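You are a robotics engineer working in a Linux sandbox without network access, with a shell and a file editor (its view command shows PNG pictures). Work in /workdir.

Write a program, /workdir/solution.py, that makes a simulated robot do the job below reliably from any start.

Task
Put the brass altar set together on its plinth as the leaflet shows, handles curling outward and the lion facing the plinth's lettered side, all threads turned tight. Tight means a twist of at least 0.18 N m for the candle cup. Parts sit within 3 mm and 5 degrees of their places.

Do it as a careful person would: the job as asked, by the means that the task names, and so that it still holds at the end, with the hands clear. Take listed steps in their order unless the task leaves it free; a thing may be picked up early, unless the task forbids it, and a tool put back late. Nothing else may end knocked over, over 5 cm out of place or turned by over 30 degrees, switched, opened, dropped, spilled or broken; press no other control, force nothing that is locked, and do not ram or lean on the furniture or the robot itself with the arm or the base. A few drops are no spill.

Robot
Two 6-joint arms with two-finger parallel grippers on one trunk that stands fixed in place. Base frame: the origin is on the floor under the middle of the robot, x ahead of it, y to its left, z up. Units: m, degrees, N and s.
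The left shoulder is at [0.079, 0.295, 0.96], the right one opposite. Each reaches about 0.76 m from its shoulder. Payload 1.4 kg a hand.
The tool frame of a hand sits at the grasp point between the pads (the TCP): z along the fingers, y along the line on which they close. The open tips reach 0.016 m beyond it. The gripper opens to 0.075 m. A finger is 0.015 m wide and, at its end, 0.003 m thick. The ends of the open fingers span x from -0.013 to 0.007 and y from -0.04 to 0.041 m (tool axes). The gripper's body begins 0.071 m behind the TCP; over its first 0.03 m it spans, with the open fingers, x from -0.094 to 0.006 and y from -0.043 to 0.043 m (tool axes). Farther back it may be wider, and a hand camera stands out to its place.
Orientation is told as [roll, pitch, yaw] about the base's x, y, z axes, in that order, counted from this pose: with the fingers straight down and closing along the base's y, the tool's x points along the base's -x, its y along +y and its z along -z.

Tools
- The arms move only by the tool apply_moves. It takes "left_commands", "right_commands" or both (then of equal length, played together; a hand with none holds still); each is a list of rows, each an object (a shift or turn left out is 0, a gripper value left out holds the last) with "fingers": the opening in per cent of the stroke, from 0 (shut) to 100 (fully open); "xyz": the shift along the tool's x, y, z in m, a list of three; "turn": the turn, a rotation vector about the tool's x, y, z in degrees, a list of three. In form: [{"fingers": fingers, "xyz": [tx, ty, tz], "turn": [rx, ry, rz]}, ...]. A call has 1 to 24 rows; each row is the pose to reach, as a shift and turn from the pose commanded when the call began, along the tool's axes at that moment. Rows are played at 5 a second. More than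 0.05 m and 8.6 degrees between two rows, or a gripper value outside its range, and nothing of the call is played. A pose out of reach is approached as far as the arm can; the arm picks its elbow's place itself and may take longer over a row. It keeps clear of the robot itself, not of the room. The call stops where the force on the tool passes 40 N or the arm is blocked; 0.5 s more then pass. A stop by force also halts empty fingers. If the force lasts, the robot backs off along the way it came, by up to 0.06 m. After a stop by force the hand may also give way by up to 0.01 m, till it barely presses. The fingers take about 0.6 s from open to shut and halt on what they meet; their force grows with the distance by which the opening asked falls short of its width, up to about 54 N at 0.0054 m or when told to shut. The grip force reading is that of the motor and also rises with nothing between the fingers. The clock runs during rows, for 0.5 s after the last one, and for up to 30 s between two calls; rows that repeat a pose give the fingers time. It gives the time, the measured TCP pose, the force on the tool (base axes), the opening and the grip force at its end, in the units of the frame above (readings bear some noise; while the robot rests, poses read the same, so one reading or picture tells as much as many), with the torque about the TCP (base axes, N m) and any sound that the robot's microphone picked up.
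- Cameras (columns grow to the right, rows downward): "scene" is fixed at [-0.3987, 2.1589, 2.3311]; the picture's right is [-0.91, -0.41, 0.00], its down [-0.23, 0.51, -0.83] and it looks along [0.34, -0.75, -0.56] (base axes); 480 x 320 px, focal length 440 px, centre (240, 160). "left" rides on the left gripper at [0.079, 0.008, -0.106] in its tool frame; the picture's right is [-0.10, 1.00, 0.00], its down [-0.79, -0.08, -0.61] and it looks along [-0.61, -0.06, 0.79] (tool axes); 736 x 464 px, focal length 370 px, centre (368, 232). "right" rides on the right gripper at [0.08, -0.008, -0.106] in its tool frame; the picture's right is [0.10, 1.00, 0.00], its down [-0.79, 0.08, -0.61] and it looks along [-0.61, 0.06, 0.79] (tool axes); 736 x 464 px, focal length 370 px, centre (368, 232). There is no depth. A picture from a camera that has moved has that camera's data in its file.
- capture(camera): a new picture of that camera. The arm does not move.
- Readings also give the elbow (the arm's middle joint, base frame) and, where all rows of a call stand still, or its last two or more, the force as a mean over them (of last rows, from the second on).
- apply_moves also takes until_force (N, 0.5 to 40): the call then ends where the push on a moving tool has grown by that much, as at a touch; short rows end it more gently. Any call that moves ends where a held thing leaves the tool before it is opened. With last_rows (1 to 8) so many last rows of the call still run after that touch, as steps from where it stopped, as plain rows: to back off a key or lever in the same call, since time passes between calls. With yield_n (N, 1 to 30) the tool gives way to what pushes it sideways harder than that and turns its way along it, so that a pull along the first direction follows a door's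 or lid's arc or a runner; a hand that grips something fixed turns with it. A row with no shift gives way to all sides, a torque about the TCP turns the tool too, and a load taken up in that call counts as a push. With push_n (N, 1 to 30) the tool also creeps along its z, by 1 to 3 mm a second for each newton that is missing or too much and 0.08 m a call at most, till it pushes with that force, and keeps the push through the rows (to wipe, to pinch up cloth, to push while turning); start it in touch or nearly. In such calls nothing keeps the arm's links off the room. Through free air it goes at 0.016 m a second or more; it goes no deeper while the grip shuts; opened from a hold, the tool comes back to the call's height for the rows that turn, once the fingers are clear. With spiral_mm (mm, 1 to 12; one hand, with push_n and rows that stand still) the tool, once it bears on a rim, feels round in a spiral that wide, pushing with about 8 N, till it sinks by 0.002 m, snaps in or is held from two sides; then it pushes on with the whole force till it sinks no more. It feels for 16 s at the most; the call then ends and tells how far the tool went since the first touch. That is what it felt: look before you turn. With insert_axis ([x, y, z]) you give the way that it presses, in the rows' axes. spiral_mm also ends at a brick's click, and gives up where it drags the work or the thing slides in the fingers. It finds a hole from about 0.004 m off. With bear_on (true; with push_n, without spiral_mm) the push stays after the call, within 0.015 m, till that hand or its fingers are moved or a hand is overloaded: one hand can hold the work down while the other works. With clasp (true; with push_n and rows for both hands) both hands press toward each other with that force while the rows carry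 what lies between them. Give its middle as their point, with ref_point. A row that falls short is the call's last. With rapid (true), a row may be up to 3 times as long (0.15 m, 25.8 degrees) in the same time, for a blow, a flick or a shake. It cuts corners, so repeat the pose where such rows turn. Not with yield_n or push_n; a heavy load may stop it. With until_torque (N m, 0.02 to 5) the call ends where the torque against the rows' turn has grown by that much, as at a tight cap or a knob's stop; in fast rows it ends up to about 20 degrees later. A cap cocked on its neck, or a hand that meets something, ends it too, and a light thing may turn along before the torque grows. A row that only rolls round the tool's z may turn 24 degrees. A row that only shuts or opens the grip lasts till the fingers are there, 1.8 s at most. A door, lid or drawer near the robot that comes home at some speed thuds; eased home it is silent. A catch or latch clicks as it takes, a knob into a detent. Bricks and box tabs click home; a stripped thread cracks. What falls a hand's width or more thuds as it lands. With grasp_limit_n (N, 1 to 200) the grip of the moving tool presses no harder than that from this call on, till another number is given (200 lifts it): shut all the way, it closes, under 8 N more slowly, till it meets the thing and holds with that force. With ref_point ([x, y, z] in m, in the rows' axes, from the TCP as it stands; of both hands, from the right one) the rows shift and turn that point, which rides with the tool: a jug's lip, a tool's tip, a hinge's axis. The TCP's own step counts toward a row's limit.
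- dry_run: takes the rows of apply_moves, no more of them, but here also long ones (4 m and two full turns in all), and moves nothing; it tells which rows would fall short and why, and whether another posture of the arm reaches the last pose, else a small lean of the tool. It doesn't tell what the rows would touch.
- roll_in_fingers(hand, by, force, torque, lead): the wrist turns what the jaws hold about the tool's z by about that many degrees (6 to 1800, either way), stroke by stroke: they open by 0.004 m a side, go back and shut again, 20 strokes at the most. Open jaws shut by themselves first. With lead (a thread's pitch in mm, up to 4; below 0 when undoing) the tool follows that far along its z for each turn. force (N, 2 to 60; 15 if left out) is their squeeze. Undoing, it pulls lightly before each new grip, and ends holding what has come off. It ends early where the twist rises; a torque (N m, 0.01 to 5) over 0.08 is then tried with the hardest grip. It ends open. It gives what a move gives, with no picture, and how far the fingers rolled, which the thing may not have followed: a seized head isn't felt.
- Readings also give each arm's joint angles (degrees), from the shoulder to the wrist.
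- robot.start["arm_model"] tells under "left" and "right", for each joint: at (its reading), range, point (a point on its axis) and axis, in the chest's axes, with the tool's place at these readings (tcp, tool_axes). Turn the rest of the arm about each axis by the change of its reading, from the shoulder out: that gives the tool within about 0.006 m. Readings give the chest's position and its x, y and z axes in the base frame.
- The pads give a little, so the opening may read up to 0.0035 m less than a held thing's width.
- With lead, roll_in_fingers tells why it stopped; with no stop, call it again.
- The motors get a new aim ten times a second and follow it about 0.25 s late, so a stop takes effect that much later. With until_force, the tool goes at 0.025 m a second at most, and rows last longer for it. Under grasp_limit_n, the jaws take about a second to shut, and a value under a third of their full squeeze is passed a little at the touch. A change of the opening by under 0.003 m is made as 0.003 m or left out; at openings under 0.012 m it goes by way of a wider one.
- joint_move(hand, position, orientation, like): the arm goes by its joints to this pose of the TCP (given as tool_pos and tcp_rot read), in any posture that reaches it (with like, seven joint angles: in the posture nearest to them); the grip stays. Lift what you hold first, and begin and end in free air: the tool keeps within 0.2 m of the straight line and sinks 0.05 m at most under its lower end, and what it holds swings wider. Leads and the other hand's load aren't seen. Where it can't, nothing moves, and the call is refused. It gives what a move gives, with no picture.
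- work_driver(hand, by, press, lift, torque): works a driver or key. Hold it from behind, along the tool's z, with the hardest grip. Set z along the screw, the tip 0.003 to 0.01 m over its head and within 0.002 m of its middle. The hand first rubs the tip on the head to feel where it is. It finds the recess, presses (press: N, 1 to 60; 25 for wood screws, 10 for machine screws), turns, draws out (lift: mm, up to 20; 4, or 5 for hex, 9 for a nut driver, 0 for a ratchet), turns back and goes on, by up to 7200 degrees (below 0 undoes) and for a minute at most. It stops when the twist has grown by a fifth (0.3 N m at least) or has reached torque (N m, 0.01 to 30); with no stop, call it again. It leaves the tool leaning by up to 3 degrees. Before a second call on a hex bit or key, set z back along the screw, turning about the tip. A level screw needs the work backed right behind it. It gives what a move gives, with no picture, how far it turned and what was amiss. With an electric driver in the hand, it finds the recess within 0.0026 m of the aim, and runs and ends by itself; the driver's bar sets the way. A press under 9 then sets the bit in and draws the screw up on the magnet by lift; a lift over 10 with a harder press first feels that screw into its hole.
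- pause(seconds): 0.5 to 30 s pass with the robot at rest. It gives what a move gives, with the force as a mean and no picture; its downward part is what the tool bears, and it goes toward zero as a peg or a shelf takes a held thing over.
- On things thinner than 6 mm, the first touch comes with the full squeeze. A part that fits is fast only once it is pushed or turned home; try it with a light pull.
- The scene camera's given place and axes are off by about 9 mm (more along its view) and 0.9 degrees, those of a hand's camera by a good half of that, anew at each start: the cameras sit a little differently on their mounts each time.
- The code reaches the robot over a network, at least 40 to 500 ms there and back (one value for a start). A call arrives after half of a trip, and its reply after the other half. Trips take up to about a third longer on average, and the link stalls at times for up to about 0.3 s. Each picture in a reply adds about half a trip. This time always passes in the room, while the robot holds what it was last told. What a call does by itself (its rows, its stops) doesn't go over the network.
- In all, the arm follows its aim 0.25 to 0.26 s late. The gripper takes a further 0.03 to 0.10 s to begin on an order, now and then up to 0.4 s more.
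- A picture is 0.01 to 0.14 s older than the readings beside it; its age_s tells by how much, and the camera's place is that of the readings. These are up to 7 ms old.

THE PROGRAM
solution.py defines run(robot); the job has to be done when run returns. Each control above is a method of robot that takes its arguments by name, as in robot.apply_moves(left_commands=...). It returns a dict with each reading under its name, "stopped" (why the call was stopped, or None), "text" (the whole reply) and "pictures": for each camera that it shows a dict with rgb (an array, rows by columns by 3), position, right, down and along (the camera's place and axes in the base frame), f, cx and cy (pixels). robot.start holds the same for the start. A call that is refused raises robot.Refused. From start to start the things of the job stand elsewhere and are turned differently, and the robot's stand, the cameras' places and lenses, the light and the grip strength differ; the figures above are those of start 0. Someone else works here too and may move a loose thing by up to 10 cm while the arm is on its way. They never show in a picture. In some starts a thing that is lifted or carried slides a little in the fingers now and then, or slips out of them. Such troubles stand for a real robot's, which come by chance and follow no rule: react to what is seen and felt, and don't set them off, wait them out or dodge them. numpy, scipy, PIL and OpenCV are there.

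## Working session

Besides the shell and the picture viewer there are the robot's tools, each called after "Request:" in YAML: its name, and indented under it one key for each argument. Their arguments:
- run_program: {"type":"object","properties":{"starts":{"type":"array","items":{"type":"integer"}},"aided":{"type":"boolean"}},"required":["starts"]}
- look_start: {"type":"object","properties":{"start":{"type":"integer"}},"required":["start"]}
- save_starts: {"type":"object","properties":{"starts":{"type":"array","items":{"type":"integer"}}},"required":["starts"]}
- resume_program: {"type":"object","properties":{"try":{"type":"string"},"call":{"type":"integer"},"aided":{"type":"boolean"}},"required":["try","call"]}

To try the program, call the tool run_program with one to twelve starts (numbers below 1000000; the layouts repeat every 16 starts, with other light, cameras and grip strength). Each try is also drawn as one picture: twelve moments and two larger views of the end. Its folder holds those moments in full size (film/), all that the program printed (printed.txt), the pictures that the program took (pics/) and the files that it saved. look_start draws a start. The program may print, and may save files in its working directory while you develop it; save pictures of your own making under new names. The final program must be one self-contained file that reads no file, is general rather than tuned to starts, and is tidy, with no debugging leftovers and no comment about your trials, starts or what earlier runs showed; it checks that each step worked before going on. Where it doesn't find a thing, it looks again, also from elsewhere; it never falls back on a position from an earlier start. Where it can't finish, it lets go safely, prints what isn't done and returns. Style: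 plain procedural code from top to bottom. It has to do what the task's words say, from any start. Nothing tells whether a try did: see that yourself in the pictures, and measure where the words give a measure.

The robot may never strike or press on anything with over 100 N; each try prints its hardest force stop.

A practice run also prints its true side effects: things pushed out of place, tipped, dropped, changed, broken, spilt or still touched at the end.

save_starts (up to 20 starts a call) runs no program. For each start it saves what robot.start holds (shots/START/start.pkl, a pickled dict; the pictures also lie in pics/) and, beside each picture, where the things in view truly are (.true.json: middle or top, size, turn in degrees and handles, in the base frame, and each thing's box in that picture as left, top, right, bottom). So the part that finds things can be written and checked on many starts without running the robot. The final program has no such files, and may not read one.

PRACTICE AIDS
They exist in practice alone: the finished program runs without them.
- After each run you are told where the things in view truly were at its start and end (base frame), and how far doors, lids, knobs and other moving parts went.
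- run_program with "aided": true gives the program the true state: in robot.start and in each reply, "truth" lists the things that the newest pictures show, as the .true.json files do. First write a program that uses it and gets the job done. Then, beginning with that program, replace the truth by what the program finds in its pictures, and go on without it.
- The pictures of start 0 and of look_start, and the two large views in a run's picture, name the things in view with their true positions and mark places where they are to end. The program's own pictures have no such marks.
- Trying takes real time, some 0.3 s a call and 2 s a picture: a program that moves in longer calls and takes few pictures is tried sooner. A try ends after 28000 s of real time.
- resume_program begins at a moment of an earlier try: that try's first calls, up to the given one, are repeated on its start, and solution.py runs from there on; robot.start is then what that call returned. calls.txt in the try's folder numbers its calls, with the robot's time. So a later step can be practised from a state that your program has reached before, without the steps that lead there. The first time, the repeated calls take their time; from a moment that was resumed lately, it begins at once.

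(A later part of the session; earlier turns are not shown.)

```bash
cd /workdir; cat dev/p9_run.py
```

```text
# ---------------------------------------------------------------- recovering


def forget(name):
    trace("forget", name)  # DEV
    for part in with_riders(name):
        del FRAMES[part]


def put_away(hand):
    """Set whatever a hand holds down on a free spot, feeling for the table."""
    name = held(hand)
    if holds(hand):
        model, turns = FRAMES[name]["model"], turn("z", np.arange(0, 360, 15)) @ pose(world(name)[:3, :3])
        low = apply(turns[0], model["hull"])[:, 2].min() - apply(turns[0], model["centre"])[2]
        poses = combine(shift(*np.transpose(free_spots(name, 20))), shift(z=-low), turns, shift(*-model["centre"]))
        widths = np.full(len(poses), ARMS[hand]["width"])
        costs = stance_costs(hand, tool_for(name, shift(z=0.01) @ poses), widths, name, 0.04)
        costs += np.linalg.norm((poses - world(name))[:, :3, 3], axis=1) + np.arange(len(poses)) / len(poses)
        if not np.isfinite(costs.min()):
            raise Setback("there is no spot for the %s" % name)
        park(other(hand))
        travel(hand, tool_for(name, shift(z=0.04) @ poses[costs.argmin()]))
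        lower(hand, name, poses[costs.argmin()], 0.028, -0.02)
    put(name, world(name), "table")
    STATE["doubted"].add(name)
    let_go(hand)


def refind_plinth(views):
    """Make sure of the plinth's place, and search for it if it has been moved."""
    riders = with_riders("plinth")
    if sum(lock_on(dict(view), riders) for view in views) > 1 and "plinth" not in STATE["doubted"]:
        return
    sightings = sight_plinth(views)
    if sightings:
        seen = np.median([T for _, T in sightings], 0)
        put("plinth", shift(*seen[:2, 3], table_height()) @ turn("z", heading(seen[:, 0])), "table")
        fit([dict(view) for view, _ in sightings], riders, {"plinth": ON_TABLE}, (6.0, 4.0, 2.5, 1.6), 0.4)


def confirm(views, name, T):
    """Whether a part is to be seen at or near a pose; if so it is taken to be there."""
    frame = FRAMES.get(name)
    add_frame(name, "table", inverse(world("table")) @ T, PARTS[name])
    share, count, _ = best_fit(views, name, [T], 4 * ANYHOW)
    trace("  confirm", name, share, count)  # DEV
    if share > 0.7 and count > 40:
        put(name, world(name), "table")
        return True
    FRAMES.pop(name)
    FRAMES.update({name: frame} if frame else {})
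    return False


def review(views):
    """Check every part against a round of views, and search them for those that are not where they were."""
    refind_plinth(views)
    trusted = [name for name in known() if name not in STATE["doubted"]]
    views = [view for view in views if lock_on(view, trusted + PLINTH)]
    if not views:
        return False
    free = {"plinth": LYING, **{name: looseness(name) for name in known()}}
    found = fit(views, known() + PLINTH, free, (2.5, 1.6, 1.0), 0.3)
    trace("review", len(views), " ".join("%s %.2f/%d" % (n, f[0], f[1]) for n, f in found.items()))  # DEV
    STATE["doubted"].update(name for name in known() if amiss(found, name))
    for name in PARTS:
        if name in FRAMES and name in STATE["doubted"]:
            if confirm(views, name, world(name)):
                STATE["doubted"].discard(name)
            else:
                forget(name)
        if not seated(name) and PLACES[name][0] in FRAMES:
            if name not in FRAMES and confirm(views, name, goal_of(name)) and height_over_place(name) < -0.004:
                forget(name)
            if name in FRAMES and sits_well(name):
                count_as_seated(name)
    identify(views)
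    for name in known():
        if FRAMES[name]["parent"] == "table":
            lay_down(name)
    STATE["doubted"].clear()
    return not missing()


def survey():
    """Look over the whole table, from other places each time, until every part is accounted for."""
    STATE["surveys"] += 1
    nudge_all(SIDES, -np.array([FRAMES[hand]["drift"] for hand in SIDES]))
    for hand in SIDES:
        if held(hand):
            put_away(hand)
        move_fingers(hand, STROKE)
    attempt = STATE["surveys"] - 1
    if not review(look_round("left", attempt) + look_round("right", attempt)):
        raise Setback("the %s cannot be found" % (" and the ".join(missing()) or "plinth"))


# ---------------------------------------------------------------- the job


def carry_out(name, move):
    """Take a part and carry it as far as one planned move goes."""
    hand = move["grip"]["hand"]
    trace("MOVE", name, hand, move["to"], move["cost"], 1e3 * move["grip"]["width"], 180 - lean(world(name) @ move["grip"]["grasp"]), 180 - lean(move["pose"] @ move["grip"]["grasp"]))  # DEV
    if held(hand) != name:
        take(name, move["grip"])
    if move["to"] == "table":
        set_down(hand, name, move["pose"])
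    elif move["to"] == "other hand":
        park(other(hand))
        travel(hand, tool_for(name, move["pose"]))
        check_held([hand], name)
        take(name, move["taker"])
    else:
        seat(hand, name, move["pose"])


def clear_away(parts):
    """Set the first of these parts aside that can be moved, or else what keeps the hands off the censer."""
    for base in parts:
        for part in [base] + [part for part in ("lid", "handle 2", "handle 1") if base == "censer" and seated(part)]:
            move = plan(part, taking_costs(part))
            if np.isfinite(move["cost"]) and STATE["cleared"].count(part) < 2:
                trace("CLEAR", part)  # DEV
                STATE["cleared"].append(part)
                carry_out(part, move)
                return True
    return False


def make_way(name):
    """Draw a part that no grip can take to a handier place, or clear away what hinders. Tells whether it did."""
    hand, T, pull = drawing_stroke(name)
    if not (hand and can_take(name, shift(*pull) @ world(name))):
        if clear_away(part for part in neighbours(name) if without(part, can_take, name, world(name))):
            return True
    if not hand:
        return clear_away(part for part in neighbours(name)
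                          if not seated(part) or without(part, drawing_stroke, name)[0])
    trace("DRAW", name, hand, 180 - lean(T), pull * 1e3, apply(world(name), MODELS[PARTS[name]]["centre"]) * 1e3)  # DEV
    draw_nearer(name, hand, T, pull)
    return True


def unfinished():
    return [name for name in PARTS if not seated(name) or PARTS[name] == "candle cup" and name not in STATE["tight"]]


def next_step():
    """Do the next thing that the leaflet asks for, or first fetch a part that it would put out of reach."""
    left, holding = unfinished(), [held(hand) for hand in SIDES if held(hand)]
    checkpoint(left[0], globals())  # DEV
    if holding not in ([], left[:1]) or any(held(hand) and not holds(hand) for hand in SIDES):
        return survey()
    if seated(left[0]):
        return screw_tight(left[0])
    for k, name in enumerate(left):
        if k and not holding and not seated(name) and past_front(name):
            move = plan_ahead(name, left[:k])
            if move and np.isfinite(move["cost"]):
                return carry_out(name, move)
            if move and make_way(name):
                return None
    move = plan(left[0])
    if np.isfinite(move["cost"]):
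        carry_out(left[0], move)
    elif holding or not make_way(left[0]):
        raise Lost(left[0], "cannot be brought to its place from where it seems to be")


def get_bearings(robot):
    """Calibrate from a round of views, taken anew from elsewhere where that fails. Tells whether it worked."""
    for attempt in range(4):
        FRAMES.clear()
        set_up_arms(robot)
        try:
            for hand in SIDES:
                move_fingers(hand, STROKE)
            calibrate(look_round("left", attempt) + look_round("right", attempt))
            pair_off()
            return True
        except Exception as trouble:
            trace("SETBACK", traceback.format_exc())  # DEV
            print("Setback:", trouble)
    return False


def assemble():
    """Work through the leaflet, looking the table over anew whenever something is in doubt, and at the end."""
    setbacks, unsure = [], False
    for _ in range(90):
        try:
            if unsure or missing() or STATE["doubted"] or not unfinished():
                survey()
                unsure = False
                if not unfinished():
                    return
            else:
                next_step()
        except Exception as trouble:
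            trace("SETBACK", trouble if isinstance(trouble, Setback) else traceback.format_exc())  # DEV
            print("Setback:", trouble)
            setbacks.append(unfinished()[:1])
            if isinstance(trouble, Lost):
                STATE["doubted"].add(trouble.name)
            unsure = unsure or not isinstance(trouble, Setback) or setbacks.count(setbacks[-1]) % 3 == 0
            if len(setbacks) > 20 or setbacks.count(setbacks[-1]) > 12:
                return


def withdraw():
    """Set down what the hands still hold, and draw both arms back."""
    for action, hand in [(put_away, hand) for hand in SIDES if held(hand)] + [(park, hand) for hand in SIDES]:
        try:
            action(hand)
        except Exception as trouble:
            print("Setback:", trouble)


def run(robot):
    build_models()
    STATE.update(failures=[], cleared=[], tight=set(), doubted=set(), surveys=0, random=np.random.default_rng(0))
    robot = Spy(robot)  # DEV
    if resumed(robot, globals()): experiment(globals()) or assemble()  # DEV
    else:  # DEV
     if get_bearings(robot):  # DEV
        assemble()  # DEV
    #FINAL if get_bearings(robot):
    #FINAL     assemble()
    withdraw()
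    print("Not done: " + ", ".join(unfinished()) if unfinished() else "The altar set is put together.")
```

```bash
cd /workdir; cat dev/p7_plan.py
```

```text
# ---------------------------------------------------------------- grasps and plans

BACK_OFF = 0.055
REGRASP_COST, HANDOVER_COST = 1.0, 1.6
CUP_WIDTH, CUP_ROOM = 0.0295, 0.042
DRAW = 0.036


def about_axis(step=15, span=360):
    return turn("z", np.arange(0, span, step))


# For each kind of part, in mm: the point between the pads, frames whose y the fingers may close along, the width there
# (None for a bent stem), the places (x, z) on the pads that may take it, and a cost for grips that hold less well.
SIDEWAYS = turn("z", np.array([90, 270]))
GRIPS = {
    "censer": [((0, 0, 88), about_axis(), 57, [(0, 7)], 0),
               ((0, 0, 58), combine(about_axis(180), shift(0.052), about_axis(180)), 14.8, [(0, 10)], 1.2),
               ((0, 0, 10), combine(turn("z", LEG_HEADINGS), shift(0.032), about_axis(45)), 11.5, [(0, 8)], 1.4)],
    "ash cup": [((0, 0, 40), np.eye(4), 58, [(0, 12), (3.5, 14)], 0),
                ((0, 0, 18), np.eye(4), 45, [(0, 7)], 0.1)],
    "handle": [((0.1, 0, 23), SIDEWAYS, None, [(0, 12), (4, 14)], 0.05),
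               ((-2, 0, 36), SIDEWAYS, None, [(0, 12)], 0.1),
               ((-5, 0, 44), SIDEWAYS, None, [(0, 12)], 0.1),
               ((-6.3, 0, 52), SIDEWAYS, None, [(0, 12), (4, 14)], 0.05),
               ((-6, 0, 56), about_axis(180), 14, [(0, 8)], 0),
               ((-1, 0, 32), about_axis(180), 14, [(0, 8)], 0.05),
               ((8, 0, 78), about_axis(180), 15, [(0, 9)], 0.2)],
    "lid": [((0, -2, 53), SIDEWAYS, 20, [(0, 5)], 0),
            ((0, 0, 9.5), about_axis(), 58, [(2.5, 11.5)], 0.4)],
    "candlestick": [((0, 0, 83), about_axis(span=90), 15.6, [(0, 7)], 0),
                    ((0, 0, 102), about_axis(span=90), 24, [(0, 7)], 0.45),
                    ((0, 0, 57), about_axis(span=90), 25, [(0, 7)], 0.25)],
    "drip pan": [((0, 0, 10), np.eye(4), 23.8, [(0, 11), (3, 13)], 0),
                 ((0, 0, 6.5), np.eye(4), 72, [(0, 9)], 1.0)],
    "candle cup": [((0, 0, 25), np.eye(4), 29.5, [(0, 7), (2, 11)], 0),
                   ((0, 0, 18.5), turn("x", 90), 37, [(0, 8), (0, 18)], 0.6)],
}


def opening_for(width):
    return min(STROKE, width + (0.016 if width > 0.012 else 0.008))


def snug(kind, centre, tools):
    """Tool poses on a bent stem, turned and shifted as the closing fingers align it, and their widths in mm."""
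    T = centre @ turn("y", np.arange(-22, 23, 2))[:, None] @ tools
    x, y, z = np.moveaxis(apply(inverse(T), MODELS[kind]["p"]) / MM, -1, 0)
    back, front, inner = (np.interp(z, *np.array(FINGER)[:, [0, k]].T) for k in (1, 2, 3))
    plus, minus = (np.where((x > back) & (x < front) & (z < 16), k * y - inner, 0).max(-1) for k in (1, -1))
    best = (plus + minus).argmin(0), np.arange(len(tools))
    T, widths = T[best] @ shift(y=(plus - minus)[best] / 2 * MM), np.round((plus + minus)[best])
    return T[widths < 10.5], widths[widths < 10.5]


def grasps_of(kind):
    """Tool poses in a part's frame at which the hand clears it, with their widths and costs."""
    model, grasps = MODELS[kind], []
    if "grasps" in model:
        return model["grasps"]
    pitches = turn("y", np.arange(0, 181, 5 if kind in ("ash cup", "drip pan", "candle cup") else 10))
    for point, frames, nominal, spots, cost in GRIPS[kind]:
        for x, z in spots:
            centre = shift(*np.array(point) * MM)
            T = combine(frames, pitches, about_axis(180), shift(-x * MM, 0, -z * MM))
            T, widths = (centre @ T, np.full(len(T), nominal)) if nominal else snug(kind, centre, T)
            for width in np.unique(widths):
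                some, wide = T[widths == width], opening_for(width * MM)
                for opening, back, least in [(width * MM, 0, -1.6)] + [(wide, back, 0.8) for back in (0, 0.012, 0.03)]:
                    points, radii, extra = hand_spheres(opening)
                    room = model_distance(model, apply(some @ shift(z=-back), points).reshape(-1, 3))
                    some = some[(room.reshape(-1, len(radii)) - radii - 0.5 * extra * (least > 0)).min(1) > least * MM]
                extra = 0.04 * max(0, z - 10) + (0 if nominal else 0.08 * max(0, width - 7))
                grasps += [(grasp, width * MM, cost + extra) for grasp in some]
    model["grasps"] = [np.array(column) for column in zip(*grasps)]
    return model["grasps"]


def grasps_on(name):
    """The grasps of a part's kind, at an infinite cost where something that sits on it is in the way or may fall."""
    tools, widths, costs = grasps_of(PARTS[name])
    points, radii, extra = hand_spheres(opening_for(widths.max()))
    riders = set(with_riders(name)) - {name}
    room = room_from_things(apply(world(name) @ tools, points), radii + extra, riders, furniture=False)
    return tools, widths, np.where((room.min(1) > 0) & (costs < 1 if riders else True), costs, np.inf)


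def stance_costs(hand, tools, widths, name, lift):
    """What it costs a hand to come to each of the tool poses from behind, and to leave it upward."""
    costs = np.full(len(tools), np.inf)
    index = np.nonzero(solve_joints(hand, tools)[1] > 3)[0]
    T = tools[index]
    q, margin = solve_joints(hand, np.stack([T, T @ shift(z=-0.02), T @ shift(z=-BACK_OFF), shift(z=lift) @ T], 1))
    for width in np.unique(widths[index]):
        chosen = np.nonzero((widths[index] == width) & (margin.min(1) > 3))[0]
        for k in np.array_split(chosen, len(chosen) // 300 + 1) if len(chosen) else []:
            room = clearance(hand, q[k].reshape(-1, 6), opening_for(width), None, [name], False).reshape(-1, 4).min(1)
            cost = 1.5 * np.exp((3 - margin[k].min(1)) / 5) + 1.5 * np.exp(-np.maximum(room, -0.002) / 0.0015)
            costs[index[k]] = np.where(room > -0.0005, cost, np.inf)
    return costs


def station_costs(name, poses, grasps, lift):
    """The cost of holding a part at each pose, for each of its like turns, each hand and each grasp."""
    tools, widths, costs = grasps
    like = symmetries(PARTS[name])
    result = np.full((len(poses), len(like), 2, len(tools)), np.inf)
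    T = like[:, None] @ tools
    lowest = apply(poses[0] @ T, [(0.085, 0, -0.118), (-0.044, 0, -0.15)])[..., 2].min(-1)
    usable = np.nonzero(lowest > table_height() + 0.018)
    T = (poses[:, None] @ T[usable]).reshape(-1, 4, 4)
    for side, hand in enumerate(SIDES):
        cost = stance_costs(hand, T, np.tile(widths[usable[1]], len(poses)), name, lift)
        result[:, usable[0], side, usable[1]] = cost.reshape(len(poses), -1) + costs[usable[1]]
    return result.reshape(len(poses), len(like), -1)


def free_spots(name, count=9):
    """Roomy places on the table, within easy reach, to put a part down on."""
    model = MODELS[PARTS[name]]
    radius = np.linalg.norm((model["hull"] - model["centre"])[:, :None if lean(world(name)) > 30 else 2], axis=1).max()
    spots = np.c_[CELLS[::4, ::4].reshape(-1, 2), np.full(CELLS[::4, ::4, 0].size, table_height())]
    spots = spots[(inside_table(spots) > radius + 0.025) & (np.abs(spots[:, 1]) < 0.52)]
    skins = np.vstack([apply(world(body), FRAMES[body]["model"]["skin"][::2]) for body in obstacles(name)])
    room = cKDTree(skins[:, :2]).query(spots[:, :2])[0] - radius
    reach = np.array([np.linalg.norm(spots[:, :2] - shoulder(hand)[:2, 3], axis=1) for hand in SIDES])
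    worth = np.minimum(room, 0.05) - 0.35 * np.abs(reach.min(0) - 0.4) - 0.08 * reach.max(0)
    chosen = []
    for k in np.argsort(-worth):
        if len(chosen) < count and room[k] > 0.012 and all(np.linalg.norm(spots[k] - spot) > 0.08 for spot in chosen):
            chosen.append(spots[k])
    return chosen


def nearest_rest(name):
    like, up = symmetries(PARTS[name])[:, :3, :3], world(name)[2, :3]
    return max(MODELS[PARTS[name]]["rests"], key=lambda rest: (like @ rest[2, :3] @ up).max())


def with_regrasps(ends, table):
    """Least costs between each grip and the ends by way of putting the part down and taking it anew, and where."""
    costs = ends
    for _ in range(3):
        through = table + REGRASP_COST + (table + costs).min(1, keepdims=True)
        costs = np.minimum(ends, through.min(0))
    return through.min(0), through.argmin(0)


def meeting(name, grips):
    """A pose in the air at which the left and the right hand can both hold a part by these (grasp, width)."""
    a, b = grips[0][0][:3, 2], grips[1][0][:3, 2]
    y = unit(b - a)
    x = unit(np.cross(y, grips[0][0][:3, :2] @ [1, 0.37]))
    middle = pose(np.array([x, y, np.cross(x, y)]).T, (grips[0][0] + grips[1][0])[:3, 3] / 2)
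    places = shift(*np.meshgrid([0.34, 0.42, 0.5], [-0.15, 0, 0.12], table_height() + np.array([0.14, 0.21, 0.28])))
    places, slants = places.reshape(-1, 4, 4), np.arange(-50, 51, 25)
    poses = combine(places[inside_table(places[:, :3, 3]) > 0.03], turn("z", slants), turn("x", slants),
                    turn("y", np.arange(0, 360, 20)), inverse(middle))
    costs = 2 * (apply(poses, middle[None, :3, 3])[:, 0, 2] - table_height())
    for hand, (grasp, _) in zip(SIDES, grips):
        margin = solve_joints(hand, poses @ grasp)[1]
        poses, costs = poses[margin > 6], (costs + 0.3 * ramp(margin, 30, 6))[margin > 6]
    poses, costs = poses[np.argsort(costs)[:150]], np.sort(costs)[:150]
    for hand, (grasp, width) in zip(SIDES, grips):
        k = np.isfinite(costs)
        costs[k] += stance_costs(hand, poses[k] @ grasp, np.full(k.sum(), width), name, 0.01)
    for k in np.argsort(costs)[:6]:
        arms = [arm_spheres(hand, solve_joints(hand, poses[k] @ grasp)[0][None], opening_for(width))
                for hand, (grasp, width) in zip(SIDES, grips)]
        room = room_from_things(apply(poses[k], coarse_skin(PARTS[name])), 0.0, obstacles(name)).min()
        if costs[k] < 2 and room > 0.025 and room_between_arms(*arms[0], *arms[1]).min() > 0:
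            return poses[k]
    return None


def best_handover(name, grasps, before, after, bound):
    """The cheapest way to pass a part between the hands: giver's grip, taker's grip and grasp, and the part's pose."""
    tools, widths, _ = grasps
    count, like = len(tools), symmetries(PARTS[name])[::1 + FOLDS[PARTS[name]] // 12]
    total = before[:, None] + after + HANDOVER_COST
    total[:count, :count] = total[count:, count:] = np.inf
    givers, takers = np.nonzero(total < bound)
    tried = 0
    for k in np.argsort(total[givers, takers])[:6000]:
        giver, taker = givers[k] % count, takers[k] % count
        turned = like @ tools[taker]
        turned = turned[turned[:, :3, 2] @ tools[giver][:3, 2] < 0.3]
        if not len(turned):
            continue
        (mine, r, e), (theirs, s, f) = (hand_spheres(opening_for(widths[n])) for n in (giver, taker))
        apart = np.linalg.norm(apply(turned, theirs)[:, :, None] - apply(tools[giver], mine), axis=3)
        room = (apart - (r + e) - (s + f)[:, None]).min((1, 2))
        if room.max() > 0.004:
            grips = [(tools[giver], widths[giver]), (turned[room.argmax()], widths[taker])]
            T, tried = meeting(name, grips if givers[k] < count else grips[::-1]), tried + 1
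            if T is not None:
                return givers[k], takers[k], grips[1][0], T
            if tried > 60:
                break
    return None


def goal_of(name):
    return world(PLACES[name][0]) @ PLACES[name][1]


def taking_costs(name):
    """The cost of each grip on a part as it lies; grips that have failed cost more."""
    costs = station_costs(name, world(name)[None], grasps_on(name), 0.025)[0]
    tools = grasps_of(PARTS[name])[0]
    for failed, hand, grasp in STATE["failures"]:
        near = (np.abs(tools - grasp)[:, :3, 3].max(1) < 0.012) & (np.abs(tools - grasp)[:, :3, :3].max((1, 2)) < 0.4)
        costs = costs + 0.6 * (failed == name) * np.concatenate([near & (side == hand) for side in SIDES])
    return costs


def plan(name, start=None):
    """The first move of the cheapest way to bring a part to its place: who takes it how, and where to.

    With start, the costs of taking it, the first move only sets it down at a better spot."""
    kind, holder, like, aside = PARTS[name], FRAMES[name]["parent"], symmetries(PARTS[name]), start is not None
    grasps = grasps_on(name)
    if holder in SIDES:
        extra = (inverse(FRAMES[name]["rel"]), ARMS[holder]["width"], 0.0)
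        grasps = [np.concatenate([column, [value]]) for column, value in zip(grasps, extra)]
        start = np.full((1, 2 * len(grasps[0])), np.inf)
        start[0, len(grasps[0]) * (1 + (holder == "right")) - 1] = 0
    elif not aside:
        start = taking_costs(name)
    count = len(grasps[0])
    narrow = (grasps[0], grasps[1] - 0.003 * (grasps[1] < 0.012), grasps[2])
    goal = station_costs(name, goal_of(name)[None], narrow, PLACES[name][2] + 0.015)[0]
    goal = goal + np.tile(0.3 * np.abs(lean(grasps[0]) - 145) / 45, 2)
    ends, handover, through = goal.min(0), None, np.full(2 * count, np.inf)
    if aside or (start.min(0) + ends).min() > REGRASP_COST + 0.4:
        rests = [rest for rest in MODELS[kind]["rests"]
                 if lean(rest) < 1 and kind != "handle" or rest is nearest_rest(name) and with_riders(name) == [name]]
        poses = [combine(shift(*np.transpose(free_spots(name))), headings(kind, rest, 20)) for rest in rests]
        stations = np.concatenate([station_costs(name, some, grasps, 0.025) for some in poses])
        poses, table = np.concatenate(poses), stations.min(1)
        through, spot = with_regrasps(ends, table)
        before, after = np.minimum(start.min(0), with_regrasps(start.min(0), table)[0]), np.minimum(ends, through)
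        handover = best_handover(name, grasps, before, after, (start.min(0) + (through if aside else after)).min())
        if handover:
            ends = np.where(np.arange(2 * count) == handover[0], HANDOVER_COST + after[handover[1]], np.inf)
            through, spot = with_regrasps(ends, table)
    ends = ends + (np.inf if aside else 0)
    total = start.min(0) + np.minimum(ends, through)
    n = total.argmin()
    turned = like[start[:, n].argmin()]
    move = dict(cost=total[n], grip=grip_of(grasps, n, turned))
    if through[n] < ends[n]:
        return dict(move, to="table", pose=poses[spot[n]] @ like[stations[spot[n], :, n].argmin()] @ inverse(turned))
    if handover:
        taker = dict(grip_of(grasps, handover[1], turned), grasp=turned @ handover[2])
        return dict(move, to="other hand", pose=handover[3] @ inverse(turned), taker=taker)
    return dict(move, to="place", pose=goal_of(name) @ like[goal[:, n].argmin()] @ inverse(turned))


def grip_of(grasps, n, turned):
    side, k = divmod(n, len(grasps[0]))
    return dict(hand=list(SIDES)[side], grasp=turned @ grasps[0][k], width=grasps[1][k], listed=grasps[0][k])


def past_front(name):
    """Whether a part lies farther back than the plinth's lettered side, where the set can stand in the way."""
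    return apply(inverse(world("plinth")), world(name)[:3, 3])[1] > -0.06


def neighbours(name):
    """The parts on the table or on the plinth that may keep the hands from a part, the nearest first."""
    reach = {"table": 0.13, "plinth": 0.3 * past_front(name)}
    apart = {part: gap(world(part), world(name))[0] for part in known() if part != name}
    return [part for part in sorted(apart, key=apart.get) if apart[part] < reach.get(FRAMES[part]["parent"], 0)]


def can_take(name, T):
    return np.isfinite(station_costs(name, T[None], grasps_on(name), 0.025).min())


def without(absent, function, *arguments):
    """What a function would give, were a part and all that sits on it not there."""
    frames = snapshot()
    for part in with_riders(absent):
        del FRAMES[part]
    result = function(*arguments)
    roll_back(frames)
    return result


def plan_ahead(name, earlier):
    """A move that fetches a part which the earlier parts, once in place, would leave hard to take; or None.

    Its cost is infinite where the part can be taken neither now nor then."""
    now, frames = taking_costs(name), snapshot()
    for part in earlier:
        put(part, goal_of(part), PLACES[part][0])
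    later = taking_costs(name).min()
    FRAMES.update({"former " + part: frames[part] for part in earlier})
    move = plan(name, now) if later > min(now.min() + 0.7, 1.2) else None
    for part in earlier:
        del FRAMES["former " + part]
    roll_back(frames)
    if not np.isfinite(min(now.min(), later)):
        return dict(cost=np.inf)
    return move if move and np.isfinite(move["cost"]) else None


def pressing_poses(hand, name, azimuth):
    """Poses at which shut fingers, pointing toward an azimuth, rest on the far side of a part; and their costs."""
    model, W, (points, radii, _) = MODELS[PARTS[name]], world(name), hand_spheres(0)
    tilt, roll, past = (x.ravel() for x in np.meshgrid(np.arange(25, 76, 5), np.arange(-105, 106, 15), [12, 18, 24]))
    tools = shift(*apply(W, model["centre"])) @ turn("z", azimuth) @ shift(x=past * MM) @ leaning(0, tilt, roll)
    tools = tools @ shift(z=-0.016)
    near = solve_joints(hand, shift(z=0.02) @ tools)[1] > 3
    tools, costs = tools[near], (0.02 * tilt - 0.04 * past)[near]
    for _ in range(45):
        gaps = model_distance(model, apply(inverse(W) @ tools, points).reshape(-1, 3)).reshape(-1, len(radii)) - radii
        tools[gaps.min(1) < 0, 2, 3] += MM
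    touching = (gaps.min(1) < 1.5 * MM) & (points[gaps.argmin(1), 2] > -0.02)
    return tools[touching], costs[touching]


def drawing_stroke(name):
    """A hand, its pose with shut fingers on top of a low part, and the shift that draws it to a handier place."""
    model, W, best = MODELS[PARTS[name]], world(name), (np.inf, None, None, None)
    centre, rolls = apply(W, model["centre"]), FOLDS[PARTS[name]] > 4 and abs(W[2, 2]) < 0.5
    for hand in SIDES if apply(W, model["hull"])[:, 2].max() < table_height() + 0.07 else ():
        for azimuth in heading(centre - shoulder(hand)[:3, 3]) + np.arange(-90, 91, 15):
            tools, costs = pressing_poses(hand, name, azimuth)
            pull = apply(turn("z", azimuth), [-DRAW, 0, 0])
            stations = np.array([shift(z=0.02), shift(z=-0.005), shift(*pull - 0.005 * UP)])
            q, margin = solve_joints(hand, stations @ tools[:, None])
            good = margin.min(1) > 2
            good[good] = clearance(hand, q[good].reshape(-1, 6), 0, None, [name], False).reshape(-1, 3).min(1) > 0
            there = shift(*pull) @ W
            skin = apply(there, model["skin"])
            free = room_from_things(skin, 0.0, obstacles(name), False).min() > 0.003 and inside_table(skin).min() > 0.02
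            if free and good.any():
                k = np.nonzero(good)[0][costs[good].argmin()]
                cost = costs[k] + min(station_costs(name, there[None], grasps_of(PARTS[name]), 0.025).min(), 2) \
                    + 30 * min(np.linalg.norm((there - shoulder(side))[:2, 3]) for side in SIDES) \
                    + 2 * rolls * abs(np.sin(2 * np.radians(azimuth - heading(W[:, 2]))))
                best = min(best, (cost, hand, tools[k], pull), key=lambda stroke: stroke[0])
    return best[1:]


def seated(name):
    return name in FRAMES and FRAMES[name]["parent"] == PLACES[name][0]


def pair_off():
    """Of two like loose parts, the one farther along the plinth's x goes to the place on that side."""
    for first in [name for name in PARTS if name.endswith("1")]:
        second = first[:-1] + "2"
        if all(name in FRAMES and FRAMES[name]["parent"] == "table" for name in (first, second)):
            if (inverse(world("plinth")) @ (world(first) - world(second)))[0, 3] < 0:
                FRAMES[first], FRAMES[second] = FRAMES[second], FRAMES[first]


def best_stroke(name):
    """The best clockwise stroke round a cup: the hand, its first pose from the cup's foot, the stroke's angle, and
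    the angle at which the hand comes and goes."""
    best, foot = (-np.inf, None, None, None, None), shift(*goal_of(name)[:3, 3])
    for hand in SIDES:
        azimuths = heading((foot - shoulder(hand))[:3, 3]) + np.arange(128, -129, -4)
        for tilt in range(0, 81, 10):
            tools = shift(z=0.0275) @ leaning(azimuths, tilt) @ shift(z=-0.007)
            q, margin = solve_joints(hand, foot @ tools)
            free = (margin > 7) & (clearance(hand, q, opening_for(CUP_ROOM), None, [name], False) > 0.002)
            costs = stance_costs(hand, foot @ tools, np.full(len(tools), CUP_ROOM), name, 0.0)
            failed = sum((part, side) == (name, hand) and abs(lean(grasp) - lean(tools[0])) < 1
                         for part, side, grasp in STATE["failures"])
            for first, last in np.nonzero(np.diff(np.r_[0, free, 0]))[0].reshape(-1, 2):
                entry = np.argmin(costs[first:last] + 0.001 * np.arange(last - first))
                worth = min(4 * (last - first), 190) - 0.5 * tilt - 30 * costs[first + entry] - 25 * failed
                if last - first > 4:
                    best = max(best, (worth, hand, tools[first], 4 * (last - first - 1), 4 * entry), key=lambda s: s[0])
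    return best[1:]


def watching_pose(hand, target, tools):
    """Where a hand's camera sees a target point well, across the other hand's view and clear of its tool poses."""
    worker, lens = other(hand), FRAMES[hand + " camera"]["rel"][:3, 3]
    there, sizes = arm_spheres(worker, solve_joints(worker, tools)[0], STROKE, carried(worker))
    turns = leaning(*np.meshgrid(np.arange(0, 360, 15), np.arange(0, 91, 15), np.arange(-90, 91, 30)))
    poses = combine(shift(*target), turns, pose(p=-lens - np.outer([0.21, 0.25, 0.3, 0.36], [-0.36, 0, 0.93])))
    q, margin = solve_joints(hand, poses)
    poses, q = poses[margin > 10], q[margin > 10]
    rays = apply(poses, lens[None])[:, 0] - target
    costs = 1.2 * (unit(rays) @ unit(apply(tools[0], FRAMES[worker + " camera"]["rel"][:3, 3]) - target)) ** 2
    costs += 4 * np.linalg.norm(rays, axis=1) + 1.5 * np.maximum(0.45 - unit(rays)[:, 2], 0)
    sight = target + unit(rays)[:, None] * np.arange(0.04, 0.2, 0.01)[:, None]
    room = np.minimum(room_from_things(sight, 0.0, obstacles(*PLINTH), False),
                      room_between(sight, 0.0, there[0], sizes))
    costs, tried = costs + 1.2 * ramp(room.min(1), 0.02, -0.005), 0
    for k in np.argsort(costs)[:400]:
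        points, radii = arm_spheres(hand, q[k][None], ARMS[hand]["opening"])
        if room_between_arms(points, radii, there, sizes).min() > 0.02 \
                and clearance(hand, q[k][None], ARMS[hand]["opening"], mind_other=False)[0] > 0.02:
            trace("  watch", costs[k], np.linalg.norm(rays[k]), unit(rays[k]), room[k].min())  # DEV
            tried += 1
            if find_path(hand, poses[k]) is not None:
                return poses[k]
            if tried > 5:
                break
    return None
```

```bash
cd /workdir; cat dev/p8_skills.py
```

```text
# ---------------------------------------------------------------- watching the work

NEARBY = np.eye(6) * np.radians(0.45) ** 2
IN_HAND = spread(2.5, 1.5, 2.5, 2.5, 4, 2.5)
LYING = spread(3, 3, 0.5, 0.6, 0.6, 2.5)
SEATED = spread(0.7, 0.7, 0.5, 0.5, 0.5, 1.5)
ANYHOW = spread(2.5, 2.5, 2.5, 2.5, 2.5, 4)


def looseness(name):
    """How far a thing may be from where it is thought to be."""
    parent = FRAMES[name]["parent"]
    return IN_HAND if parent in SIDES else LYING if parent == "table" else SEATED


def search(views, ground, focus, cov, scale):
    """Bring the looking arms, then the part in focus, then the arm that holds it near to what the views show."""
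    holder, group = FRAMES[focus]["parent"], with_riders(focus)
    for view in views:
        seek([view], ground, {view["hand"]: NEARBY}, scale, 300, 5)
    seek([view for view in views if view["hand"] == holder] or views, group, {focus: cov}, 2 * scale, 400, 6)
    if holder in SIDES and len(views) > 1:
        seek(views, ground + group, {holder: NEARBY}, scale, 300, 5)


def observe(hands, focus, wide=False, cov=None):
    """Correct the looking arms and the things in sight by fresh pictures. Returns what fit does.

    A wide look starts from several guesses and keeps the one that agrees best."""
    views, cov = [look(hand) for hand in hands], looseness(focus) if cov is None else cov
    dump(views, focus, (wide, cov), globals())  # DEV
    near = [name for name in known() if np.linalg.norm((world(name) - world(focus))[:3, 3]) < 0.22]
    ground = [name for name in near if lineage(name)[-1] == "table" and focus not in lineage(name)]
    free = {**{hand: NEARBY for hand in hands}, **{name: looseness(name) for name in ground}, focus: cov}
    before, results = snapshot(), []
    for scale in (0, 0.6, 1.0, 2.0) if wide else (0,):
        roll_back(before)
        if scale >= 1:
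            nudge_all(hands, -np.array([FRAMES[hand]["drift"] for hand in hands]))
        if scale:
            search(views, ground + PLINTH, focus, cov, scale)
        found = fit(views, ground + with_riders(focus) + PLINTH, free, (4.0, 2.5, 1.6, 1.0))
        strain = sum(FRAMES[name]["drift"] @ np.linalg.solve(free[name], FRAMES[name]["drift"]) for name in free)
        score = agreement(found) + 0.5 * found[focus][0] + 0.3 * found[focus][2] - 0.001 * strain
        results.append((score, found, snapshot()))
        if len(results) > 1 and not any(share < 0.65 and count > 30 for share, count, _ in found.values()):
            break
    _, found, frames = max(results, key=lambda result: result[0])
    roll_back(frames)
    trace("  see", np.array([r[0] for r in results]), " ".join("%s %.2f/%d" % (n, f[0], f[1]) for n, f in found.items() if f[1]), *[np.degrees(FRAMES[h]["drift"]) for h in hands], FRAMES[focus]["drift"] * [1e3, 1e3, 1e3, 57, 57, 57])  # DEV
    snap(views, focus, globals())  # DEV
    return found


def amiss(found, name, least=40):
    """Whether a fit had enough of a thing in view to tell that it is not there, nor what sits on it."""
    riders = [share for part, (share, count, _) in found.items() if name in lineage(part)[1:] and count > 25]
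    return name in found and found[name][1] > least and max(riders + [found[name][0]]) < 0.45


def make_sure(hands, name, base=None, wide=False, cov=None):
    """Observe a part. It is lost, or what it is to sit on, if a second and wider look misses it too."""
    before = snapshot()
    for wider in (wide, True):
        found = observe(hands, name, wider, cov)
        if not amiss(found, name, 10) and not amiss(found, base):
            return
        roll_back(before)
    raise Lost(name if amiss(found, name, 10) else base, "is not where it should be")


def watch(hand, target, tools):
    """Bring the other hand's camera to see where a hand works. Returns the hands that can look."""
    T = watching_pose(other(hand), target, np.array(tools))
    if T is None:
        return [hand]
    travel(other(hand), T)
    return [hand, other(hand)]


# ---------------------------------------------------------------- taking and releasing


def holds(hand):
    return abs(ARMS[hand]["opening"] - ARMS[hand]["width"]) < 0.0055 and ARMS[hand]["opening"] > 0.002


def approach(hand, name, aim, width):
    """Bring open fingers round a part; aim gives the tool's pose for the part as it is seen."""
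    move_fingers(hand, opening_for(width))
    travel(hand, aim() @ shift(z=-BACK_OFF))
    for back in (BACK_OFF, 0.024):
        settle(hand, aim() @ shift(z=-back), 0.004)
        before = aim()
        make_sure([hand], name, wide=back == BACK_OFF)
        if gap(before, aim())[0] > 0.008:
            raise Setback("the %s is not quite where it was" % name)
    for back in (0.018, 0.006):
        settle(hand, aim() @ shift(z=-back), 0.0015, 2)
    settle(hand, aim(), 0.0012, 3)
    trace("grasp error", to_twist(inverse(aim()) @ world(hand)) * [1e3, 1e3, 1e3, 57, 57, 57])  # DEV


def grip_on(hand, name, width):
    ARMS[hand]["width"] = width
    move_fingers(hand, 0)
    trace("closed", 1e3 * ARMS[hand]["opening"], 1e3 * width, STATE["reply"][hand + "_grasp_force"])  # DEV
    if not holds(hand):
        let_go(hand)
        raise Setback("the fingers did not close on the %s" % name)
    ARMS[hand]["width"] = max(width, ARMS[hand]["opening"])


def take(name, grip):
    """Grip a part, from where it lies or from the other hand."""
    hand, grasp, giver = grip["hand"], grip["grasp"], FRAMES[name]["parent"]
    if giver not in SIDES:
        park(other(hand))
    STATE["failures"].append((name, hand, grip["listed"]))
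    approach(hand, name, lambda: world(name) @ grasp, grip["width"])
    grip_on(hand, name, grip["width"])
    STATE["failures"].pop()
    T = world(name)
    put(name, shift(*(inverse(world(hand)) @ T @ grasp)[1, 3] * -world(hand)[:3, 1]) @ T, hand)
    if giver in SIDES:
        let_go(giver)
    else:
        glide(hand, shift(z=0.025) @ world(hand), 0.008)
    check_held([hand], name)


def check_held(hands, name):
    """See how a part sits in the fingers of the first hand; a heavy one may have swung round between them."""
    hand, before = hands[0], FRAMES[name]["rel"]
    if not holds(hand):
        raise Lost(name, "has left the fingers")
    try:
        make_sure(hands, name, wide=True)
    except Lost:
        swung = shift(z=0.007) @ turn("y", np.array([-50, -35, -22, -10, 10, 22, 35, 50])) @ shift(z=-0.007)
        if best_fit([look(hand)], name, world(hand) @ swung @ before, 4 * IN_HAND)[0] < 0.6:
            put(name, world(hand) @ before, hand)
            raise
    put(name, world(name), hand)
    distance, degrees = gap(before, FRAMES[name]["rel"])
    if distance > 0.012 or degrees > 9:
        raise Setback("the %s has slid in the fingers" % name)


def let_go(hand):
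    """Open the fingers and draw them back."""
    move_fingers(hand, opening_for(ARMS[hand]["width"]))
    start = world(hand)
    glide(hand, start @ shift(z=-0.016), 0.006)
    glide(hand, start @ shift(z=-BACK_OFF))


def release(hands, name):
    """Let a part go and see where it has come to rest."""
    put(name, world(name), "table")
    let_go(hands[0])
    make_sure(hands, name, wide=True, cov=ANYHOW)
    put(name, world(name), "table")


# ---------------------------------------------------------------- setting down and seating


def tool_for(name, T):
    return T @ inverse(FRAMES[name]["rel"])


def lower(hand, name, T, clear, floor, circles=()):
    """Lower a held part in small steps that keep it over a pose, till the soft arm's lag tells that it bears.

    It is in free air down to the height clear, and goes no deeper than the height floor. Where it bears too high, it
    is led round in circles of these radii."""
    aim, bias, bearing, circles = world(name), 0.0, 0, list(circles)
    ARMS[hand].pop("aimed", None)
    for _ in range(70):
        now, ring = world(name), []
        off, lag = (now - T)[:3, 3], (now - aim)[2, 3] - bias
        free = off[2] > clear and lag < 0.006
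        bias, bearing = np.clip(bias + 0.5 * lag * free, -0.003, 0.003), (bearing + 1) * (lag > 0.0028 and not free)
        trace("  lower", off * 1e3, lag * 1e3, gap(now, T)[1], STATE["reply"][hand + "_ft_force"])  # DEV
        if off[2] < floor or bearing > 1 and (off[2] < 0.0015 or not circles):
            break
        step = 0.0035 if off[2] > clear + 0.01 or 0.006 < off[2] < clear - 0.01 else 0.002
        if free and off[2] < clear + 0.002 and np.hypot(*off[:2]) > 0.0008:
            step = 0.0004
        gain = 0.45 if free else 0.3 if bearing else 0.15
        R = Rotation.from_rotvec(gain * to_twist(T @ inverse(now))[3:]).as_matrix()
        aim = pose(R @ aim[:3, :3], aim[:3, 3] - np.r_[gain * off[:2], step if free else min(step, 0.0045 - lag)])
        if bearing > 1:
            ring = [shift(*apply(turn("z", a), [circles[0], 0, 0])) @ aim for a in range(0, 361, 40)]
            circles.pop(0)
        if play(hand, tool_for(name, np.array(ring + [aim])), heed=0):
            raise Setback("the %s met something on its way down" % name)
    play(hand, [tool_for(name, shift(z=max(lag - 0.001, 0)) @ aim)], heed=0)


def set_down(hand, name, T):
    """Put a held part on the table."""
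    travel(hand, tool_for(name, shift(z=0.02) @ T))
    check_held([hand], name)
    lower(hand, name, T, 0.005, -0.006)
    release([hand], name)
    lay_down(name)


def draw_nearer(name, hand, T, pull):
    """Press shut fingers on a low part and draw it over the table."""
    centre = MODELS[PARTS[name]]["centre"]
    before = apply(world(name), centre)
    park(other(hand))
    move_fingers(hand, 0)
    travel(hand, shift(z=0.02) @ T)
    settle(hand, shift(z=0.02) @ T, 0.003)
    make_sure([hand], name, wide=True)
    if np.linalg.norm(apply(world(name), centre) - before) > 0.008:
        raise Setback("the %s is not quite where it was" % name)
    STATE["doubted"].add(name)
    lower(hand, hand + " palm", shift(*apply(world(name), centre) - before) @ T, 0.004, -0.005)
    pressed = shift(z=-0.006) @ world(hand)
    play(hand, between(pressed, shift(*pull) @ pressed, 0.003), heed=0)
    glide(hand, shift(z=0.025) @ world(hand), 0.008)
    put(name, shift(*0.75 * pull) @ world(name), "table")


def height_at_rest(name):
    """A candle cup stays on top of its thread until it is screwed down."""
    return 0.005 * (PARTS[name] == "candle cup")


def height_over_place(name):
    return (inverse(goal_of(name)) @ world(name))[2, 3]


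def proper_pose(name):
    """A part's place; for a candle cup, at the height that it has reached on its thread."""
    return goal_of(name) @ shift(z=np.clip(height_over_place(name), 0, height_at_rest(name)))


def sits_well(name):
    kind, T = PARTS[name], proper_pose(name)
    centre, like = MODELS[kind]["centre"], T @ symmetries(kind)
    degrees = lean(inverse(T) @ world(name)) if FOLDS[kind] > 4 else min(gap(world(name), P)[1] for P in like)
    trace("  misfit", name, 1e3 * (apply(world(name), centre) - apply(T, centre)), degrees)  # DEV
    return np.linalg.norm(apply(world(name), centre) - apply(T, centre)) < 0.003 and degrees < 3.5


def count_as_seated(name):
    put(name, proper_pose(name), PLACES[name][0])
    STATE["tight"].discard(name)


def seat(hand, name, T):
    """Lower a held part into its place, feeling for it anew if it stays on the rim, and let it go there.

    A part that has entered a shallow seat but is kept up by the fingers is left to slide home."""
    parent, _, depth = PLACES[name]
    rel, random = inverse(world(parent)) @ T, STATE["random"]
    rest, miss = height_at_rest(name), np.zeros(2)

    def aim(height):
        return shift(z=height) @ world(parent) @ rel
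    above = tool_for(name, aim(depth + 0.016))
    park(other(hand))
    travel(hand, above)
    hands = watch(hand, aim(depth)[:3, 3], [tool_for(name, aim(depth)), above, tool_for(name, T) @ shift(z=-BACK_OFF)])
    check_held(hands, name)
    for attempt in range(5):
        settle(hand, tool_for(name, aim(depth + 0.01)), 0.003, 2)
        if not holds(hand):
            raise Lost(name, "has left the fingers")
        make_sure(hands, name, parent)
        lower(hand, name, shift(*random.normal(-miss, 0.0002 * attempt)) @ aim(rest), depth - rest + 0.0012, 0.001,
              circles=(0.0015, 0.002, 0.0027))
        observe(hands, name)
        trace("seated?", (world(name) - aim(rest))[:3, 3] * 1e3, gap(world(name), aim(0))[1])  # DEV
        off = (world(name) - aim(rest))[:3, 3]
        if off[2] < 0.0025 or attempt and off[2] + 0.002 < depth < 0.01:
            break
        miss = np.clip(0.7 * miss + 0.6 * off[:2], -0.0015, 0.0015)
        glide(hand, shift(z=(aim(depth + 0.016) - world(name))[2, 3]) @ world(hand), 0.005)
        check_held(hands, name)
    else:
        raise Setback("the %s does not go into its place" % name)
    release(hands, name)
    trace("PLACED", name)  # DEV
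    if not sits_well(name):
        raise Setback("the %s does not sit well" % name)
    count_as_seated(name)


# ---------------------------------------------------------------- screwing

# The twist that counts as tight, in N m: read twice in a row, or once.
TIGHT, SURELY_TIGHT = 0.26, 0.38
# A stroke is aimed this much too low, so that the candlestick's foot stays down in its frame.
PRESS = 0.004


def twist(hand):
    return STATE["reply"][hand + "_ft_torque"][2]


def eased(start, end):
    """Angles in runs of 24 rows that begin and end gently, so that the soft arm keeps to its way."""
    runs = int(abs(end - start) / 80) + 1
    return start + (end - start) * (np.arange(runs)[:, None] + np.sin(np.arange(1, 25) * np.pi / 48) ** 2) / runs


def round_cup(name, tool, degrees, height=0.0):
    """A tool pose, given from a cup's foot, turned clockwise about the cup and raised."""
    return shift(*goal_of(name)[:3, 3]) @ shift(z=height) @ turn("z", -degrees) @ tool


def angle_from(hand, tool):
    """How far clockwise a hand stands from a tool pose."""
    return (heading(tool[:, 1]) - heading(world(hand)[:, 1]) + 50) % 360 - 50


def swing(hand, name, tool, end):
    """Lead open fingers round a cup, to an angle from that tool pose. Should one ride up on it, lift it off."""
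    for poses in round_cup(name, tool, eased(angle_from(hand, tool), end)):
        if play(hand, poses) or (world(hand) - poses[-1])[2, 3] > 0.007:
            play(hand, [shift(z=0.003) @ world(hand)], heed=0)
            edge_away(hand)
            raise Setback("the %s hand met something on its way round the %s" % (hand, name))
        trace("  swung", 1e3 * (world(hand) - poses[-1])[:3, 3])  # DEV


def tighten(hand, name, idle, room):
    """Turn a gripped cup on in small steps, by room degrees at most.

    Tells whether the twist has grown enough over its idle reading."""
    tool, twists = shift(*-goal_of(name)[:3, 3]) @ world(hand), [0.0]
    for T in round_cup(name, tool, np.arange(2, min(room, 30), 2)):
        glide(hand, T)
        trace("  twist", twist(hand), idle)  # DEV
        twists.append(twist(hand) - idle)
        if twists[-1] > SURELY_TIGHT or min(twists[-2:]) > TIGHT:
            return True
    return False


def screw_tight(name):
    """Turn a cup that rests on its stud down, stroke by stroke, till it is tight."""
    hand, tool, span, entry = best_stroke(name)
    if hand is None:
        raise Setback("no hand can turn the %s" % name)
    trace("SCREW", hand, span, 180 - lean(tool), entry)  # DEV
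    park(other(hand))
    STATE["failures"].append((name, hand, tool))
    approach(hand, name, lambda: round_cup(name, tool, entry), CUP_ROOM)
    angles = eased(0, span).ravel()
    heights = np.r_[1 / 3, 2 / 3, np.ones(len(angles) - 5), 2 / 3, 1 / 3, 0] * -PRESS
    idle, tight = [0.04], False
    for count in range(2400 // span + 3):
        swing(hand, name, tool, 0)
        if count < 2:
            observe([hand], name)
        settle(hand, round_cup(name, tool, 0), 0.0015, 3)
        grip_on(hand, name, CUP_WIDTH)
        if play(hand, round_cup(name, tool, angles, heights), heed=0, until_torque=0.12):
            tight = tighten(hand, name, np.median(idle), span - angle_from(hand, tool))
        else:
            idle.append(twist(hand))
        trace("  stroke", count, idle[-1], STATE["reply"][hand + "_ft_force"], 1e3 * (world(hand) - round_cup(name, tool, span))[:3, 3])  # DEV
        move_fingers(hand, opening_for(CUP_ROOM))
        if tight:
            break
    swing(hand, name, tool, entry)
    let_go(hand)
    put(name, goal_of(name), PLACES[name][0])
    observe([hand], name, cov=spread(0.5, 0.5, 3, 0.5, 0.5, 1))
    trace("SCREWED", name, tight, height_over_place(name) * 1e3)  # DEV
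    if not tight or height_over_place(name) > 0.0025:
        raise Setback("the %s is not yet down and tight" % name)
    STATE["failures"].pop()
    STATE["tight"].add(name)
```

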